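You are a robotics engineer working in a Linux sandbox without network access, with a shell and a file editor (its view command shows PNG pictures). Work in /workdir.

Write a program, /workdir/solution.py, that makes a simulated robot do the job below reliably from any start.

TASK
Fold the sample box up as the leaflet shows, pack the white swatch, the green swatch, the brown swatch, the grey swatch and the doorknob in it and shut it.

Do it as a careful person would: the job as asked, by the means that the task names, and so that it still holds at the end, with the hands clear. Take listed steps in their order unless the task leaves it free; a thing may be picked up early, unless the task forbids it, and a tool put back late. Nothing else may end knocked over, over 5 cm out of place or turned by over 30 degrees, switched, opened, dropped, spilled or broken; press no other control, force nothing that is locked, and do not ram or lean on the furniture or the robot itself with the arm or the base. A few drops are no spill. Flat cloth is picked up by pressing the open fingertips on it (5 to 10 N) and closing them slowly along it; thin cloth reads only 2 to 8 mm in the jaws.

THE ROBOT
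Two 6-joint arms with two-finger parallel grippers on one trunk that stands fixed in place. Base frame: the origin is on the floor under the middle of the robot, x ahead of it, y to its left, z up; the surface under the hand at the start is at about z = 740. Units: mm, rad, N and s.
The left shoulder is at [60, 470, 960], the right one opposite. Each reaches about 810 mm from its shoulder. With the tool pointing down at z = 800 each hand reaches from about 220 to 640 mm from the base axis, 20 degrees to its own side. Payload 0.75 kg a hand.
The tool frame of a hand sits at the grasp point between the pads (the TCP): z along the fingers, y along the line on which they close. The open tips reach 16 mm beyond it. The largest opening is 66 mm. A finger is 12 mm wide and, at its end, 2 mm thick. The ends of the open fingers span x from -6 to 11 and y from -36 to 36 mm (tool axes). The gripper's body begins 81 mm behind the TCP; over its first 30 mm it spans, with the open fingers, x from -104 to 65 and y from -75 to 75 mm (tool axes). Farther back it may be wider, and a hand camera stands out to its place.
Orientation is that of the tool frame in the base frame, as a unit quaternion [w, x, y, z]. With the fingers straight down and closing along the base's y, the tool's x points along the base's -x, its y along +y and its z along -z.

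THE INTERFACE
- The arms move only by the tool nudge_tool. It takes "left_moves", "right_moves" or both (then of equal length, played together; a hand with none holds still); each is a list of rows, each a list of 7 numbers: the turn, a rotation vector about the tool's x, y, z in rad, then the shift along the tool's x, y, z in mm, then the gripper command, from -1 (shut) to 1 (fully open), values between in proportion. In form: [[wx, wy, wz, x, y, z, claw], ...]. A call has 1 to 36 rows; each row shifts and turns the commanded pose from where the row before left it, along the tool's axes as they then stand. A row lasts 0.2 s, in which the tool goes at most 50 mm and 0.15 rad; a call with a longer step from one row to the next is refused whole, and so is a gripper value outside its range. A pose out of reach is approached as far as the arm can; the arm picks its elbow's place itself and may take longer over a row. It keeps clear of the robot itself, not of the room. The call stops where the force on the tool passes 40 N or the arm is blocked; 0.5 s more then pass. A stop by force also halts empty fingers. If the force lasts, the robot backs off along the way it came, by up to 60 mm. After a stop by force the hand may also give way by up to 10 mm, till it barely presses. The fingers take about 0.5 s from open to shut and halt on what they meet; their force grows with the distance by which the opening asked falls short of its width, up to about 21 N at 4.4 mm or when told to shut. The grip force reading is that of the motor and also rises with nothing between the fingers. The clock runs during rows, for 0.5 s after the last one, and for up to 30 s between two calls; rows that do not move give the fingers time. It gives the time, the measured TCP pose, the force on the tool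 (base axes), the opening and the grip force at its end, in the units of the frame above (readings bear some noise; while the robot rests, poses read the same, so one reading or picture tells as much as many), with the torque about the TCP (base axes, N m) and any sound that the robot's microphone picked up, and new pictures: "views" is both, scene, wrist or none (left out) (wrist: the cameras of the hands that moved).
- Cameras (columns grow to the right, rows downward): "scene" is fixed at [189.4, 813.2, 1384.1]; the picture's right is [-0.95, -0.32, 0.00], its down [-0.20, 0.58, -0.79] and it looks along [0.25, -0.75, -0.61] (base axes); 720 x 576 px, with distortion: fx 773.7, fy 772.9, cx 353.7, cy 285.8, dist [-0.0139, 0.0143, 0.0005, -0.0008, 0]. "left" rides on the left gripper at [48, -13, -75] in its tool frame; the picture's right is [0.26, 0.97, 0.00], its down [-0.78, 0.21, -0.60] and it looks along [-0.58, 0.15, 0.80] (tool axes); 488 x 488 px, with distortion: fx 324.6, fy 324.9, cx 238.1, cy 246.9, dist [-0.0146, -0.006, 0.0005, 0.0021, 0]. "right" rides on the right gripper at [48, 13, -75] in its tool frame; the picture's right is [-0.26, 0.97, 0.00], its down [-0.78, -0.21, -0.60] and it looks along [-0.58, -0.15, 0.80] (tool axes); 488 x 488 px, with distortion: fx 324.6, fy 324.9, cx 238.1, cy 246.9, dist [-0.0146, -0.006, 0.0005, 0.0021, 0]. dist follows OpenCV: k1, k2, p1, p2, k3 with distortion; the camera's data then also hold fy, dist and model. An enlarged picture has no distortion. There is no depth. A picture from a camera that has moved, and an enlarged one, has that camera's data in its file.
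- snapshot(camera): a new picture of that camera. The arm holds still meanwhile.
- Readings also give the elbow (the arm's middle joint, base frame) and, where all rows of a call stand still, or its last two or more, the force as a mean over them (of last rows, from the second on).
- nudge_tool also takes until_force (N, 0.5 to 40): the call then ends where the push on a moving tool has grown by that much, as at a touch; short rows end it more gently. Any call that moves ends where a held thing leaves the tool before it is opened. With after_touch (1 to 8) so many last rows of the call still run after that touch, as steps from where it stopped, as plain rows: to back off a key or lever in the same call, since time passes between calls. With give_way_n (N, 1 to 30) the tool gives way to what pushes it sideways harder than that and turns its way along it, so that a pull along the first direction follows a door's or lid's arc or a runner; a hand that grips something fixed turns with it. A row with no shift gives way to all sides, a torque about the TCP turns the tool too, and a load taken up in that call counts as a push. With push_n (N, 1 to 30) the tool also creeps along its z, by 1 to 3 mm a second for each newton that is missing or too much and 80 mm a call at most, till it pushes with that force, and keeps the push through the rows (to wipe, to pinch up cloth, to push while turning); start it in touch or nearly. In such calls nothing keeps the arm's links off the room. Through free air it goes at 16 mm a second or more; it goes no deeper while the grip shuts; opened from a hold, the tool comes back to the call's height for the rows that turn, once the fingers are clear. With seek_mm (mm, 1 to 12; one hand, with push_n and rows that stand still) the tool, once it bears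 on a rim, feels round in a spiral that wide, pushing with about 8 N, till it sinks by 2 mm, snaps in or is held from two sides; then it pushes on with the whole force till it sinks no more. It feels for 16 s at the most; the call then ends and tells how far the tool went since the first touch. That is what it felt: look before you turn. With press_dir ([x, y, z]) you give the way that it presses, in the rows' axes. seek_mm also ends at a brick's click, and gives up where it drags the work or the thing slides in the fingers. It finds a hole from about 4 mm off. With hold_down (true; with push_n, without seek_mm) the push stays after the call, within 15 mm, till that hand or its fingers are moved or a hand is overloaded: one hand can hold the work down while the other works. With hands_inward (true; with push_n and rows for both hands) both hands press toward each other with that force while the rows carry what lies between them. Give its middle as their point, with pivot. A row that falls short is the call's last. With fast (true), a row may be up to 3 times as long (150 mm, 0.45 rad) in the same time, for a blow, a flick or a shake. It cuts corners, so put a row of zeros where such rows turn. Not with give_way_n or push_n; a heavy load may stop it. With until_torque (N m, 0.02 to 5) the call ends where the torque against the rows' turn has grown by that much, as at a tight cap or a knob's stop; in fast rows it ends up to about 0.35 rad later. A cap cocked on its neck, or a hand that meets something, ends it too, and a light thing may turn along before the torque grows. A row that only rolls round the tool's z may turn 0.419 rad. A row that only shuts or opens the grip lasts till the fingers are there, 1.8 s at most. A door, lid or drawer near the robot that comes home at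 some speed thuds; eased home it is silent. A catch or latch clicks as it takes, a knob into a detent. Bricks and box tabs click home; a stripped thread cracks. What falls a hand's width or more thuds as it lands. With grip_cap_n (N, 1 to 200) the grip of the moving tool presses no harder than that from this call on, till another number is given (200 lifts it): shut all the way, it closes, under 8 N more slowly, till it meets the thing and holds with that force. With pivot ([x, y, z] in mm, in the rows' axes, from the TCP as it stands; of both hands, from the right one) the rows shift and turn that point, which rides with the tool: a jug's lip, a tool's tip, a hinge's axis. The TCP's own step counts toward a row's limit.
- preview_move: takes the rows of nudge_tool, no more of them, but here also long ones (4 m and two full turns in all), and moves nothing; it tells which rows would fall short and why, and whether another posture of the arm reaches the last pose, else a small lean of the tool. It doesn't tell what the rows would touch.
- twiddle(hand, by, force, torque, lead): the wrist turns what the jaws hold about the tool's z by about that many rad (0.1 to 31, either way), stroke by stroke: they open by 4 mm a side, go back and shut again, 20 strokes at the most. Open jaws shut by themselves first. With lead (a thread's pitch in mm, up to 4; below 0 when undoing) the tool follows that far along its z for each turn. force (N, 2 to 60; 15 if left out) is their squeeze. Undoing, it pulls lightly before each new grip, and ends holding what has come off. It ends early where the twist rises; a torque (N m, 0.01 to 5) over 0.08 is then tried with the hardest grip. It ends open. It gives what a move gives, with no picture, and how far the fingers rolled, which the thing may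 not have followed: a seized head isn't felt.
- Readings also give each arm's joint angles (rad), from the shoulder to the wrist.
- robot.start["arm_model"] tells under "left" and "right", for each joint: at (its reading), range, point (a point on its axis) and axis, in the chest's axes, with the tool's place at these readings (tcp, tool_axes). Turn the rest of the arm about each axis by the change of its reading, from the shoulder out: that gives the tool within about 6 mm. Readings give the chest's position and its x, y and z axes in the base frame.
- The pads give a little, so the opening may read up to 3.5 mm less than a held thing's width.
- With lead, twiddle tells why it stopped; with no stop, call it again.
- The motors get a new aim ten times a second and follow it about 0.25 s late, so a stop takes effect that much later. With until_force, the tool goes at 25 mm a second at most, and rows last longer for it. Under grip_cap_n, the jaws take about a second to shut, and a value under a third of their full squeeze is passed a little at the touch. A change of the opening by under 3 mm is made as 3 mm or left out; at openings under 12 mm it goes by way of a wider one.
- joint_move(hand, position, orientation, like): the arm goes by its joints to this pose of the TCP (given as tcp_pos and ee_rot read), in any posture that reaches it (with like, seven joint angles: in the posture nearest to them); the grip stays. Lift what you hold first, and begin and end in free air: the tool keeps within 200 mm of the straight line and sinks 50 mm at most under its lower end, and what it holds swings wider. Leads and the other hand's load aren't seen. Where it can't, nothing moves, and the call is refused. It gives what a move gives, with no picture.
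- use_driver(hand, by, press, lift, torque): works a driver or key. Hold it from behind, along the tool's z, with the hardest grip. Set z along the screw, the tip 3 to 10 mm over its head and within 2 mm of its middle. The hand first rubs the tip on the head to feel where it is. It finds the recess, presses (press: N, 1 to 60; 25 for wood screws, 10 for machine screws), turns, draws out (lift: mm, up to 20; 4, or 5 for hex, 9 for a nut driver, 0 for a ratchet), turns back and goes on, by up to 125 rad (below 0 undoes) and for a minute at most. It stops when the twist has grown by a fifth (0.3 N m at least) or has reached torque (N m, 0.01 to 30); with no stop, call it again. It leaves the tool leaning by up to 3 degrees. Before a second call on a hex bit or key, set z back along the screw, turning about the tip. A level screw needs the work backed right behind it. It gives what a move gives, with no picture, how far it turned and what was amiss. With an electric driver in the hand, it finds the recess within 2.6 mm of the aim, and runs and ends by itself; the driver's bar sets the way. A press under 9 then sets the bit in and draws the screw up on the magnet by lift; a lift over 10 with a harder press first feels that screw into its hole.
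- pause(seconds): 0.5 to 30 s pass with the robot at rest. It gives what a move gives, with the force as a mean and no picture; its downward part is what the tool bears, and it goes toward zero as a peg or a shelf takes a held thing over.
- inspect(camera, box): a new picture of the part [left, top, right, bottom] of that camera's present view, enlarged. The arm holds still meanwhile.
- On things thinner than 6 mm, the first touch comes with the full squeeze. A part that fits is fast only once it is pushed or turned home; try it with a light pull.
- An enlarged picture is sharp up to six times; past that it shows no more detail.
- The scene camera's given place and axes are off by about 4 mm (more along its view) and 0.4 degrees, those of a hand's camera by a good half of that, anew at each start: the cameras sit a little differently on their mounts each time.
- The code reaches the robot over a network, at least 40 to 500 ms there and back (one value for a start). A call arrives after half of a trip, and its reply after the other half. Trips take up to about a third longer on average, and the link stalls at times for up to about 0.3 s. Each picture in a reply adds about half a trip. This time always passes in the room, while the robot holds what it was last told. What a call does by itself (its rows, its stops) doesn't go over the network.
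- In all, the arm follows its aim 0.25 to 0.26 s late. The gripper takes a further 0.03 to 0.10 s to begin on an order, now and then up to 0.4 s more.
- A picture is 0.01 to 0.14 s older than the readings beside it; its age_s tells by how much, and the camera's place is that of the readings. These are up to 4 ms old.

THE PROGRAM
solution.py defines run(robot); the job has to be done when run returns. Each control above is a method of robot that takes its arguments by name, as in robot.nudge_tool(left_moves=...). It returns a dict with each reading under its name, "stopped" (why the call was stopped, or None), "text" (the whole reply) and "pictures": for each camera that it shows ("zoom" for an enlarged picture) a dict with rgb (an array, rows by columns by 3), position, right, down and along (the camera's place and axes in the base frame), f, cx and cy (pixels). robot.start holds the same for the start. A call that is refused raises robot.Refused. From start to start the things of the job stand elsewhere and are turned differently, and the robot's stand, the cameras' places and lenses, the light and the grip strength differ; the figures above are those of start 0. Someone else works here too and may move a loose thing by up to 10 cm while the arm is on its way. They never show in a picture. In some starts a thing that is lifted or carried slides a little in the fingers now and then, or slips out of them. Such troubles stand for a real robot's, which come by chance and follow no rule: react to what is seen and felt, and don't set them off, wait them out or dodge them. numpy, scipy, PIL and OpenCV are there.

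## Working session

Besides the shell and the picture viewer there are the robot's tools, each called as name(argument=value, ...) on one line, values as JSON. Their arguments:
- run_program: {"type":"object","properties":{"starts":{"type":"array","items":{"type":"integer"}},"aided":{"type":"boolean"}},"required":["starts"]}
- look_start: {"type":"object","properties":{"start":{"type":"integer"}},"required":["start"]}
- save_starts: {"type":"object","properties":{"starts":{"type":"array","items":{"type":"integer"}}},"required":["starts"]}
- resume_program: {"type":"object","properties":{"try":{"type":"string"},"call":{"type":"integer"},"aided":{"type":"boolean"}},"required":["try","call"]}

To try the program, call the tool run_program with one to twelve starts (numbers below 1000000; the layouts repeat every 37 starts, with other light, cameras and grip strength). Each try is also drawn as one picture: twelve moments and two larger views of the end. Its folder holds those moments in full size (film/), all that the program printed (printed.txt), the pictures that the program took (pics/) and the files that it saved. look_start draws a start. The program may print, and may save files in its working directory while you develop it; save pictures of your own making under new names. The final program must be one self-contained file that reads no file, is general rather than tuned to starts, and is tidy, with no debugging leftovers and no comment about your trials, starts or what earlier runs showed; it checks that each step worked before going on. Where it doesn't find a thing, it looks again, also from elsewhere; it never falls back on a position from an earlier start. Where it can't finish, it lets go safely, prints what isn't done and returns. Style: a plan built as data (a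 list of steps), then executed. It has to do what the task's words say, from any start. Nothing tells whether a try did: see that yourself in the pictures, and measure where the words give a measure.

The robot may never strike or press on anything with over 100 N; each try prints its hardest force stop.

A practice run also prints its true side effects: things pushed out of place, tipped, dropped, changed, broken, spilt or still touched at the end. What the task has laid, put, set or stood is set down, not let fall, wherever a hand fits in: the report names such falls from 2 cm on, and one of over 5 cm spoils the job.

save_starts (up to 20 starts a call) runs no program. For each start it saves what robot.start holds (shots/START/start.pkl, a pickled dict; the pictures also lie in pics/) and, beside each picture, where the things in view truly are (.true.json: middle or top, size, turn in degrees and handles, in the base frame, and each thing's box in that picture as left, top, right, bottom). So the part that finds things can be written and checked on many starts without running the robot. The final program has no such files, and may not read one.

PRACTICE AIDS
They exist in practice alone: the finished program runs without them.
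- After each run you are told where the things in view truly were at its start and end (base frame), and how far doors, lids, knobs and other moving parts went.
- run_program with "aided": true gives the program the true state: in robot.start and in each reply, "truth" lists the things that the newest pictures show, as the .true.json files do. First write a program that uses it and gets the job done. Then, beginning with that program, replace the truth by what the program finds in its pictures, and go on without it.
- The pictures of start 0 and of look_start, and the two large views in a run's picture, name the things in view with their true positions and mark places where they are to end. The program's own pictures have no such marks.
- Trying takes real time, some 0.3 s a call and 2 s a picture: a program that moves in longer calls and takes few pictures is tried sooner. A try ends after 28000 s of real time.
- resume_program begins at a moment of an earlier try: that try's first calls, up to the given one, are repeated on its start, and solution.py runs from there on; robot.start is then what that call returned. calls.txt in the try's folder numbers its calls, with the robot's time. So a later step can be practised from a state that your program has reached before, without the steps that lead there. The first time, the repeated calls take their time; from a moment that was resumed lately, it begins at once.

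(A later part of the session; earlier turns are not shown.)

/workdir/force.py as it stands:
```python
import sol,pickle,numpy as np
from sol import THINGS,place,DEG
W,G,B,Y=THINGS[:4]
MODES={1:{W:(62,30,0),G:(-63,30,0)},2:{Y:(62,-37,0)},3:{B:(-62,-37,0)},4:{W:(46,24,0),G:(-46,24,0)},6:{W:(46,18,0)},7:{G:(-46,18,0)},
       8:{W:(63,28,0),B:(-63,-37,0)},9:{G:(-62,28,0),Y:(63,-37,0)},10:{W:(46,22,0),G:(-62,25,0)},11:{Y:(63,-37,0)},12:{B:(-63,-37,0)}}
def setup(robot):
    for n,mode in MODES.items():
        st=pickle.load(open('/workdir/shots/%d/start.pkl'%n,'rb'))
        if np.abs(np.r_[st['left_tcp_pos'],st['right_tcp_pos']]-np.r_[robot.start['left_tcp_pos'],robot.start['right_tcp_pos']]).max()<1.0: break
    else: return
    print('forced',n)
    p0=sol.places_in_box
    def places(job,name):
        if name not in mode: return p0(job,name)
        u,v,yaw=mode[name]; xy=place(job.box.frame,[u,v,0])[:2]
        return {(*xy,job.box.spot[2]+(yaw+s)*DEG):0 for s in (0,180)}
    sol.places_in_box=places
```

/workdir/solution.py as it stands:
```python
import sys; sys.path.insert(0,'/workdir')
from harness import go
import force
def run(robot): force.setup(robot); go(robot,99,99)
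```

```bash
cd /workdir && for s in 1 2 3 8 9 11; do echo "-- $s"; awk '/^== 20/,/^== 25/' runs/090_start$s/log.txt | grep "slide_swatch\|confirm.*box\|^== 25" | sed 's/box(.*) nS.*\(white\|green\|brown\|grey\)/\1/' | cut -c1-135 | grep -v "choice"; done
```

```text
-- 1
    confirm#114 l white(box) s0.25 d[ 3.7 -5.3] y-2
    confirm#116 l white(box) s0.25 d[ 4.6 -5.7] y-2
   slide_swatch:2243<clear_for_flaps:2395 l c651 tip[49. 43. 98.] e[-0.  0. -1.] w22.1 f[-8.  8.  2.]  white(461,19,752 y2.0 t0)
   land:1029<slide_swatch:2244 l c652 tip[62. 28. 35.] e[-1.  1. -2.] w22.1 f[-9. 11.  3.] box(397,-10,1,t0) fS=89 nFE=90 fFE=90 fBE=91
   land:1030<slide_swatch:2244 l c653 tip[64. 26. 25.] e[ 2. -1.  3.] w22.1 f[-9. 10.  7.]  white(461,19,752 y2.0 t0)
   slide_swatch:2245<clear_for_flaps:2395 l c655 tip[50. 26. 25.] e[-4. -0. -0.] w22.4 f[ 5. -2.  5.]  white(448,19,752 y2.0 t0)
   leave:1040<slide_swatch:2246 l c656 tip[51. 26. 74.] e[ 1.  0. -0.] w22.1 f[-0. -0. -5.] box(397,-10,1,t0) fS=89 nFE=90 fFE=90 fBE=9
    confirm#117 l white(box) s0.25 d[ 4.8 -6.1] y-0
    confirm#120 l green(box) s0.23 d[ 4.4 -3.4] y-0
    confirm#122 l green(box) s0.21 d[ 5.3 -3.6] y-1
   slide_swatch:2243<clear_for_flaps:2395 l c677 tip[-61.  27. 102.] e[ 0. -1.  1.] w22.1 f[-9. 11. -1.]  green(336,19,752 y1.0 t0)
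   land:1029<slide_swatch:2244 l c678 tip[-61.  28.  36.] e[ 1. -1.  1.] w22.1 f[ 1. -1.  3.] green(336,19,752 y1.0 t0)
   land:1030<slide_swatch:2244 l c679 tip[-61.  30.  22.] e[0. 1. 2.] w22.1 f[-2.  2.  8.]  green(336,19,752 y1.0 t0)
   slide_swatch:2245<clear_for_flaps:2395 l c681 tip[-46.  30.  23.] e[5. 0. 0.] w22.7 f[-9.  8. 10.] green(351,19,752 y1.0 t0)
   leave:1040<slide_swatch:2246 l c682 tip[-46.  30.  73.] e[-0. -0.  0.] w22.1 f[ 1. -1. -4.]  green(351,19,752 y1.0 t0)
    confirm#123 l green(box) s0.21 d[ 5.8 -3.6] y-0
    confirm#126 l brown(box) s0.08 d[ 4.7 -1.5] y-1
    confirm#130 r grey (box) s0.17 d[ 5.6 -6.1] y-1
    confirm#134 r doork(box) s0.16 d[ 4.9 -5.4]
== 25 shut the lid t1757 c734 box(398,-10,1,t0) nS=89 fS=89 nFE=90 fFE=90 nBE=91 fBE=90 F=89 T=90 I=89 B=36 nW=96 fW=95 LF=69
-- 2
    confirm#110 l white(box) s0.25 d[4.5 3.2] y-1
    confirm#124 l green(box) s0.22 d[4.3 2.6] y0
   slide_swatch:2243<get_at:2257 l c637 tip[209. 311.  90.] e[ 1. -0.  0.] w21.8 f[-1.  1.  0.]  brown(647,309,749 y96.0 t0)
   land:1029<slide_swatch:2244 l c638 tip[241. 327.  34.] e[-4. -2. -0.] w21.8 f[-10.   4.   3.]  brown(647,309,749 y96.0 t0)
   land:1030<slide_swatch:2244 l c639 tip[247. 327.  22.] e[ 2. -1.  3.] w21.6 f[-10.   4.   6.] box(398,-16,-1,t0) fFE=90 nBE=90 F=89 
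   slide_swatch:2245<get_at:2257 l c641 tip[128. 416.  22.] e[ 2.  1. -0.] w21.8 f[ 9. -5.  5.]  brown(531,400,749 y96.0 t0)
   leave:1040<slide_swatch:2246 l c642 tip[129. 416.  70.] e[ 2. -0. -2.] w21.8 f[ 0. -1. -5.] box(398,-16,-1,t0) fFE=90 nBE=90 F=89 T=
    confirm#131 l brown(box) s0.10 d[4.8 7. ] y-0
    confirm#135 r grey (box) s0.24 d[4.2 3.2] y-0
    confirm#137 l grey (box) s0.20 d[5.7 2.1] y-0
   slide_swatch:2243<clear_for_flaps:2395 l c682 tip[39. -7. 93.] e[-0. -1. -0.] w22.5 f[-5.  7.  2.]  grey (460,-53,752 y0.0 t0)
   land:1029<slide_swatch:2244 l c683 tip[ 64. -38.  35.] e[-1. -0. -3.] w22.5 f[-8. 12.  2.] box(397,-16,-1,t0) fS=89 fFE=90 nBE=90 fB
   land:1030<slide_swatch:2244 l c684 tip[ 66. -38.  26.] e[ 1. -0.  3.] w22.5 f[-9. 10.  6.]  grey (460,-53,752 y0.0 t0)
   slide_swatch:2245<clear_for_flaps:2395 l c686 tip[ 52. -36.  25.] e[-3.  1. -0.] w22.5 f[ 7. -3.  4.] grey (447,-52,752 y-1.0 t0)
   leave:1040<slide_swatch:2246 l c687 tip[ 54. -35.  77.] e[2. 1. 2.] w22.5 f[-0. -1. -6.] box(397,-16,-1,t0) fS=89 fFE=90 nBE=90 fBE=
    confirm#138 l grey (box) s0.20 d[5.4 2.3] y1
    confirm#141 r doork(box) s0.18 d[4.2 3.1]
== 25 shut the lid t1442 c706 box(397,-16,-1,t0) nS=89 fS=89 nFE=90 fFE=90 nBE=90 fBE=91 F=89 T=90 I=89 B=35 nW=96 fW=95 LF=69
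-- 3
    confirm#137 l white(box) s0.25 d[ 5.1 -2. ] y-2
    confirm#141 l green(box) s0.25 d[4.  0.6] y-1
    confirm#145 l brown(box) s0.13 d[ 8.5 -0.7] y-0
    confirm#147 l brown(box) s0.08 d[ 5.4 -4.7] y1
   slide_swatch:2243<clear_for_flaps:2395 l c723 tip[-74. -23. 100.] e[ 0. -0. -0.] w22.0 f[-4. 11.  1.]  brown(331,-48,752 y179.0 t0)
   land:1029<slide_swatch:2244 l c724 tip[-64. -41.  37.] e[-0. -1.  1.] w22.0 f[-5. 11.  2.]  brown(331,-48,752 y179.0 t0)
   land:1030<slide_swatch:2244 l c725 tip[-64. -41.  23.] e[-0. -1.  1.] w22.0 f[ 1. -1.  7.]  brown(331,-48,752 y179.0 t0)
   slide_swatch:2245<clear_for_flaps:2395 l c727 tip[-47. -37.  23.] e[ 9.  4. -0.] w22.0 f[-7.  8.  8.] brown(349,-45,752 y180.0 t0)
   leave:1040<slide_swatch:2246 l c728 tip[-46. -39.  73.] e[ 1. -1.  0.] w22.0 f[ 0.  0. -5.] brown(349,-45,752 y180.0 t0)
    confirm#148 l brown(box) s0.09 d[5.1 1.7] y3
    confirm#151 r grey (box) s0.17 d[6.  1.4] y1
    confirm#155 r doork(box) s0.25 d[ 4.9 -0.3]
== 25 shut the lid t1686 c761 box(395,-14,-1,t0) nS=89 fS=89 nFE=90 fFE=90 nBE=90 fBE=91 F=89 T=90 I=89 B=35 nW=96 fW=93 LF=68
-- 8
    confirm#111 l white(box) s0.24 d[-0.7 -2. ] y-0
    confirm#113 l white(box) s0.25 d[-0.9 -3.2] y-0
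   slide_swatch:2243<clear_for_flaps:2395 l c617 tip[50. 40. 94.] e[-2.  1. -6.] w22.2 f[-1.  2. -1.]  white(470,13,752 y0.0 t0)
   land:1029<slide_swatch:2244 l c618 tip[63. 25. 32.] e[-2.  1. -4.] w22.2 f[-9. 11.  3.]  white(470,13,752 y0.0 t0)
   land:1030<slide_swatch:2244 l c619 tip[64. 24. 24.] e[-1. -1.  2.] w22.2 f[-3.  2.  5.]  white(470,13,752 y0.0 t0)
   slide_swatch:2245<clear_for_flaps:2395 l c621 tip[47. 23. 24.] e[-3. -0. -0.] w22.4 f[10. -7.  4.]  white(457,11,752 y0.0 t0)
   leave:1040<slide_swatch:2246 l c622 tip[49. 24. 77.] e[2. 0. 4.] w22.2 f[-1. -1. -5.]  white(457,11,752 y0.0 t0)
    confirm#114 l white(box) s0.25 d[-2.  -2.6] y-2
    confirm#117 l green(box) s0.23 d[-1.5 -2.2] y-1
    confirm#121 l brown(box) s0.16 d[-4.9 -1.8] y-2
    confirm#123 l brown(box) s0.13 d[-1.8  2.5] y-0
   slide_swatch:2243<clear_for_flaps:2395 l c657 tip[-70. -16.  99.] e[-0.  0. -1.] w22.2 f[ 3. -9. -3.]  brown(345,-50,752 y1.0 t0)
   land:1029<slide_swatch:2244 l c658 tip[-61. -32.  37.] e[-2.  1.  0.] w22.2 f[-6. 10.  2.] brown(345,-50,752 y1.0 t0)
   land:1030<slide_swatch:2244 l c659 tip[-59. -33.  24.] e[1. 0. 3.] w22.2 f[-6. 12.  7.]  brown(345,-50,752 y1.0 t0)
   slide_swatch:2245<clear_for_flaps:2395 l c661 tip[-41. -33.  24.] e[ 7.  0. -0.] w22.4 f[-5.  1.  9.]  brown(361,-49,752 y2.0 t0)
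   leave:1040<slide_swatch:2246 l c662 tip[-38. -35.  75.] e[ 3. -2.  2.] w22.2 f[ 1. -0. -5.]  brown(362,-49,752 y2.0 t0)
    confirm#124 l brown(box) s0.14 d[-2.1  2.9] y-1
    confirm#134 r grey (box) s0.23 d[-2.2 -2.7] y-0
    confirm#138 r doork(box) s0.18 d[-1.9 -1.8]
== 25 shut the lid t1397 c712 box(403,-13,0,t0) nS=89 fS=89 nFE=90 fFE=90 nBE=84 fBE=90 F=89 T=90 I=89 B=34 nW=95 fW=96 LF=68
-- 9
    confirm#116 l white(box) s0.25 d[ 1.2 -1.5] y0
    confirm#120 l green(box) s0.25 d[ 1.3 -1.2] y0
    confirm#122 l green(box) s0.25 d[ 1.8 -0.5] y1
   slide_swatch:2243<clear_for_flaps:2395 l c663 tip[-62.  28. 103.] e[ 0. -0.  2.] w22.3 f[  5. -11.  -2.]  green(337,17,752 y179.0 t0
   land:1029<slide_swatch:2244 l c664 tip[-60.  28.  34.] e[ 2. -1. -1.] w22.3 f[ 2. -2.  2.]  green(337,17,752 y179.0 t0)
   land:1030<slide_swatch:2244 l c665 tip[-62.  30.  22.] e[-0.  2.  2.] w22.3 f[-0.  2.  8.]  green(337,17,752 y179.0 t0)
   slide_swatch:2245<clear_for_flaps:2395 l c667 tip[-50.  29.  22.] e[ 2. -1.  0.] w22.8 f[-10.   8.  12.]  green(349,17,752 y179.0 t0
   leave:1040<slide_swatch:2246 l c668 tip[-51.  31.  73.] e[-0.  2.  0.] w22.3 f[ 0.  0. -6.] green(350,16,752 y179.0 t0)
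    confirm#123 l green(box) s0.24 d[ 1.4 -0.5] y1
    confirm#126 l brown(box) s0.13 d[1.1 3.7] y-1
    confirm#130 r grey (box) s0.14 d[ 0.9 -0.4] y1
    confirm#132 l grey (box) s0.14 d[ 1.2 -1. ] y1
   slide_swatch:2243<clear_for_flaps:2395 l c707 tip[40. -8. 93.] e[ 2. -1.  0.] w21.6 f[ 5. -3. -0.]  grey (461,-50,752 y-1.0 t0)
   land:1029<slide_swatch:2244 l c708 tip[ 61. -35.  34.] e[-2.  4. -3.] w21.6 f[-9. 12.  2.]  grey (461,-50,752 y-1.0 t0)
   land:1030<slide_swatch:2244 l c709 tip[ 65. -40.  25.] e[ 2. -1.  3.] w21.6 f[-8. 14.  5.]  grey (461,-51,752 y0.0 t0)
   slide_swatch:2245<clear_for_flaps:2395 l c711 tip[ 51. -41.  25.] e[-3. -2. -0.] w21.6 f[10. -9.  4.]  grey (446,-52,752 y-1.0 t0)
   leave:1040<slide_swatch:2246 l c712 tip[ 53. -44.  75.] e[ 2. -3.  0.] w21.6 f[-1.  1. -5.] box(398,-12,-1,t0) fS=89 nBE=91 fBE=86 F
    confirm#133 l grey (box) s0.19 d[1.2 6.9] y-0
    confirm#136 r doork(box) s0.24 d[ 1.9 -0.1]
== 25 shut the lid t1544 c731 box(398,-12,-1,t0) nS=89 fS=89 nFE=90 fFE=90 nBE=91 fBE=86 F=89 T=90 I=89 B=35 nW=96 fW=94 LF=69
-- 11
    confirm#109 l white(box) s0.25 d[-5.3 -0.1] y-1
    confirm#120 l green(box) s0.21 d[-5.  -0.9] y0
    confirm#124 l brown(box) s0.14 d[-5.3 -1.4] y0
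    confirm#129 r grey (box) s0.15 d[-4.7 -0.1] y1
    confirm#131 l grey (box) s0.12 d[-10.5  -0.8] y1
   slide_swatch:2243<clear_for_flaps:2395 l c693 tip[38. -2. 94.] e[2. 2. 1.] w21.4 f[ 10. -10.  -4.]  grey (474,-47,752 y0.0 t0)
   land:1029<slide_swatch:2244 l c694 tip[ 59. -33.  37.] e[-1.  1. -1.] w21.4 f[-9. 11.  3.]  grey (474,-47,752 y0.0 t0)
   land:1030<slide_swatch:2244 l c695 tip[ 64. -35.  25.] e[ 3. -0.  2.] w21.4 f[-6. 10.  4.]  grey (474,-47,752 y0.0 t0)
   slide_swatch:2245<clear_for_flaps:2395 l c697 tip[ 46. -34.  24.] e[-3.  1. -1.] w21.4 f[ 8. -7.  4.]  grey (460,-49,752 y0.0 t0)
   leave:1040<slide_swatch:2246 l c698 tip[ 47. -36.  75.] e[ 0. -1.  1.] w21.4 f[ 1. -5. -5.]  grey (459,-49,752 y0.0 t0)
    confirm#132 l grey (box) s0.19 d[-4.5 -0.4] y-1
    confirm#135 r doork(box) s0.17 d[-4.  -0.7]
== 25 shut the lid t1433 c717 box(407,-13,0,t0) nS=89 fS=89 nFE=90 fFE=90 nBE=90 fBE=90 F=89 T=90 I=89 B=33 nW=96 fW=95 LF=68
```

```bash
cd /workdir && cp sol_ctx18b.py solution.py && md5sum solution.py runs/088_start*/solution.py | awk '{print $1}' | sort | uniq -c && python3 -B -c "import solution; print('imports, run =', callable(solution.run))" && grep -nE "^(import|from) " solution.py && echo "file reads / truth use:" && (grep -nE "open\(|pickle|imread|np\.load|truth" solution.py || echo none); ls -l --time-style=+%H:%M runs/088_start217/printed.txt runs/090_start6/printed.txt | awk '{print $6,$7}'; for d in runs/088_start*; do echo "$d: $(grep -c slipped $d/printed.txt) slips, $(grep -c 'something hard' $d/printed.txt) stops; $(tail -1 $d/printed.txt)"; done
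```

```text
     13 d37c4ecdeac2df416a7dfd026e697a00
imports, run = True
9:import itertools
10:import re
11:from collections import namedtuple
12:from contextlib import suppress
13:from dataclasses import dataclass, replace
15:import cv2
16:import numpy as np
17:from scipy.spatial.distance import cdist
18:from scipy.spatial.transform import Rotation
file reads / truth use:
none
05:34 runs/088_start217/printed.txt
07:51 runs/090_start6/printed.txt
runs/088_start200: 0 slips, 0 stops; The box is folded, packed and shut.
runs/088_start201: 2 slips, 0 stops; The box is folded, packed and shut.
runs/088_start202: 0 slips, 0 stops; The box is folded, packed and shut.
runs/088_start203: 0 slips, 0 stops; The box is folded, packed and shut.
runs/088_start204: 0 slips, 0 stops; The box is folded, packed and shut.
runs/088_start205: 2 slips, 0 stops; The box is folded, packed and shut.
runs/088_start206: 1 slips, 0 stops; The box is folded, packed and shut.
runs/088_start217: 2 slips, 3 stops; Not done: shut the lid
runs/088_start219: 0 slips, 0 stops; The box is folded, packed and shut.
runs/088_start224: 0 slips, 0 stops; The box is folded, packed and shut.
runs/088_start228: 0 slips, 0 stops; The box is folded, packed and shut.
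runs/088_start235: 0 slips, 0 stops; The box is folded, packed and shut.
```

```bash
cd /workdir && awk '/^== 25/,/!!!/' runs/090_start6/log.txt | grep -v "steer\|choice" | cut -c1-200 | head -24
```

```text
== 25 shut the lid t1439 c698 box(404,-12,0,t0) nS=89 fS=89 nFE=90 fFE=90 nBE=90 fBE=89 F=89 T=90 I=89 B=34 nW=96 fW=95 LF=67
    see#137 l ok n20 w0 [-0.8 -0.8  0.3] nBE 93/90~5 T 86/90~9 B 31/34~2
   land:1029<hold_front:1962 l c701 tip[ 0. 89. 71.] e[ 0.  1. -0.] w0.0 f[1. 0. 4.] box(404,-12,0,t0) nS=89 fS=89 nFE=90 nBE=90 F=89 T=90 I=89 B=34 nW=96 
   land:1030<hold_front:1962 l c702 tip[ 1. 88. 58.] e[1. 0. 2.] w0.0 f[-3.  3.  5.] box(404,-12,0,t0) nS=89 fS=89 nFE=90 nBE=90 F=90 T=90 I=89 B=34 nW=96 
   press:1026<land:1031 l c703 tip[ 1. 88. 58.] e[ 0. -0. -0.] w0.0 f[-2.  2. 11.] box(404,-13,0,t0) nS=89 fS=89 nFE=90 nBE=90 F=89 T=90 I=89 B=34 nW=96 
   press:1026<land:1033 l c704 tip[ 1. 87. 58.] e[ 0. -1.  0.] w0.0 f[ 0.  1. 17.] box(404,-13,0,t0) nS=89 fS=89 nFE=90 nBE=90 F=90 T=90 I=89 B=34 nW=96 
    see#138 r none n6 w0 [-0.8  0.2  0.3] nBE 93/90~5 T 86/90~9 L 4/-1~3
   shut_lid:2038<carry_out:2506 r c708 tip[   2. -264.   89.] e[2. 0. 2.] w0.0 f[ 5. -1. -4.] box(404,-13,0,t0) fS=89 nFE=90 F=90 T=90 I=89 nW=96 fW=95 LF=67 
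   shut_lid:2042<carry_out:2506 r c709 tip[  5.  -6. 101.] e[ 5. -3.  1.] w0.0 f[-7. -9.  2.] box(404,-13,0,t0) nFE=90 F=90 T=90 I=89 B=90 L=62 nW=96 fW=95 LF=67 
   leave:1040<shut_lid:2043 l c710 tip[ 3. 86. 67.] e[ 2. -1.  1.] w0.0 f[ 2. -1. -7.] box(404,-13,0,t0) nFE=90 F=89 T=90 I=89 B=90 L=63 nW=96 fW=95 LF=67 
   shut_lid:2044<carry_out:2506 l c711 tip[  1. 137. 115.] e[ 0. -0. -0.] w0.0 f[ 7. -5. -5.] box(404,-13,0,t0) fS=89 F=89 T=90 I=89 B=90 L=63 nW=96 fW=95 LF=66 
   shut_lid:2047<carry_out:2506 l c712 tip[  1. 136. 184.] e[ 0. -1. -1.] w0.0 f[-0. -2. -6.] box(404,-13,0,t0) fS=89 fBE=90 T=90 I=89 B=90 L=63 nW=96 fW=95 LF=66 
    see#139 l ok n52 w0 [-0.3  0.5  0.2] T 86/90~10
   shut_lid:2050<carry_out:2506 l c715 tip[  0.  64. 110.] e[ 0. -1.  1.] w49.8 f[ 0. -1.  4.] box(404,-13,0,t0) fS=89 nFE=90 F=89 T=90 I=89 B=90 L=66 fW=95 LF=68 
   shut_lid:2053<carry_out:2506 r c716 tip[  3. -98.  43.] e[ 3. -3.  1.] w0.0 f[-7. -5.  4.] box(404,-13,0,t0) nFE=90 nBE=90 fBE=90 F=89 T=90 I=89 B=90 L=66 LF=68 
   shut_lid:2055<carry_out:2506 l c717 tip[ 0. 66. 79.] e[  0. -12.  26.] w34.4 f[-12.  13.  24.] box(404,-13,0,t0) nFE=90 nBE=90 fBE=90 F=89 T=90 I=89 B=90 L=80 LF=96 
!!! Trying to shut the lid: the left hand did not get where it was sent. move:1020<shut_lid:2055<carry_out:2506 c717
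```

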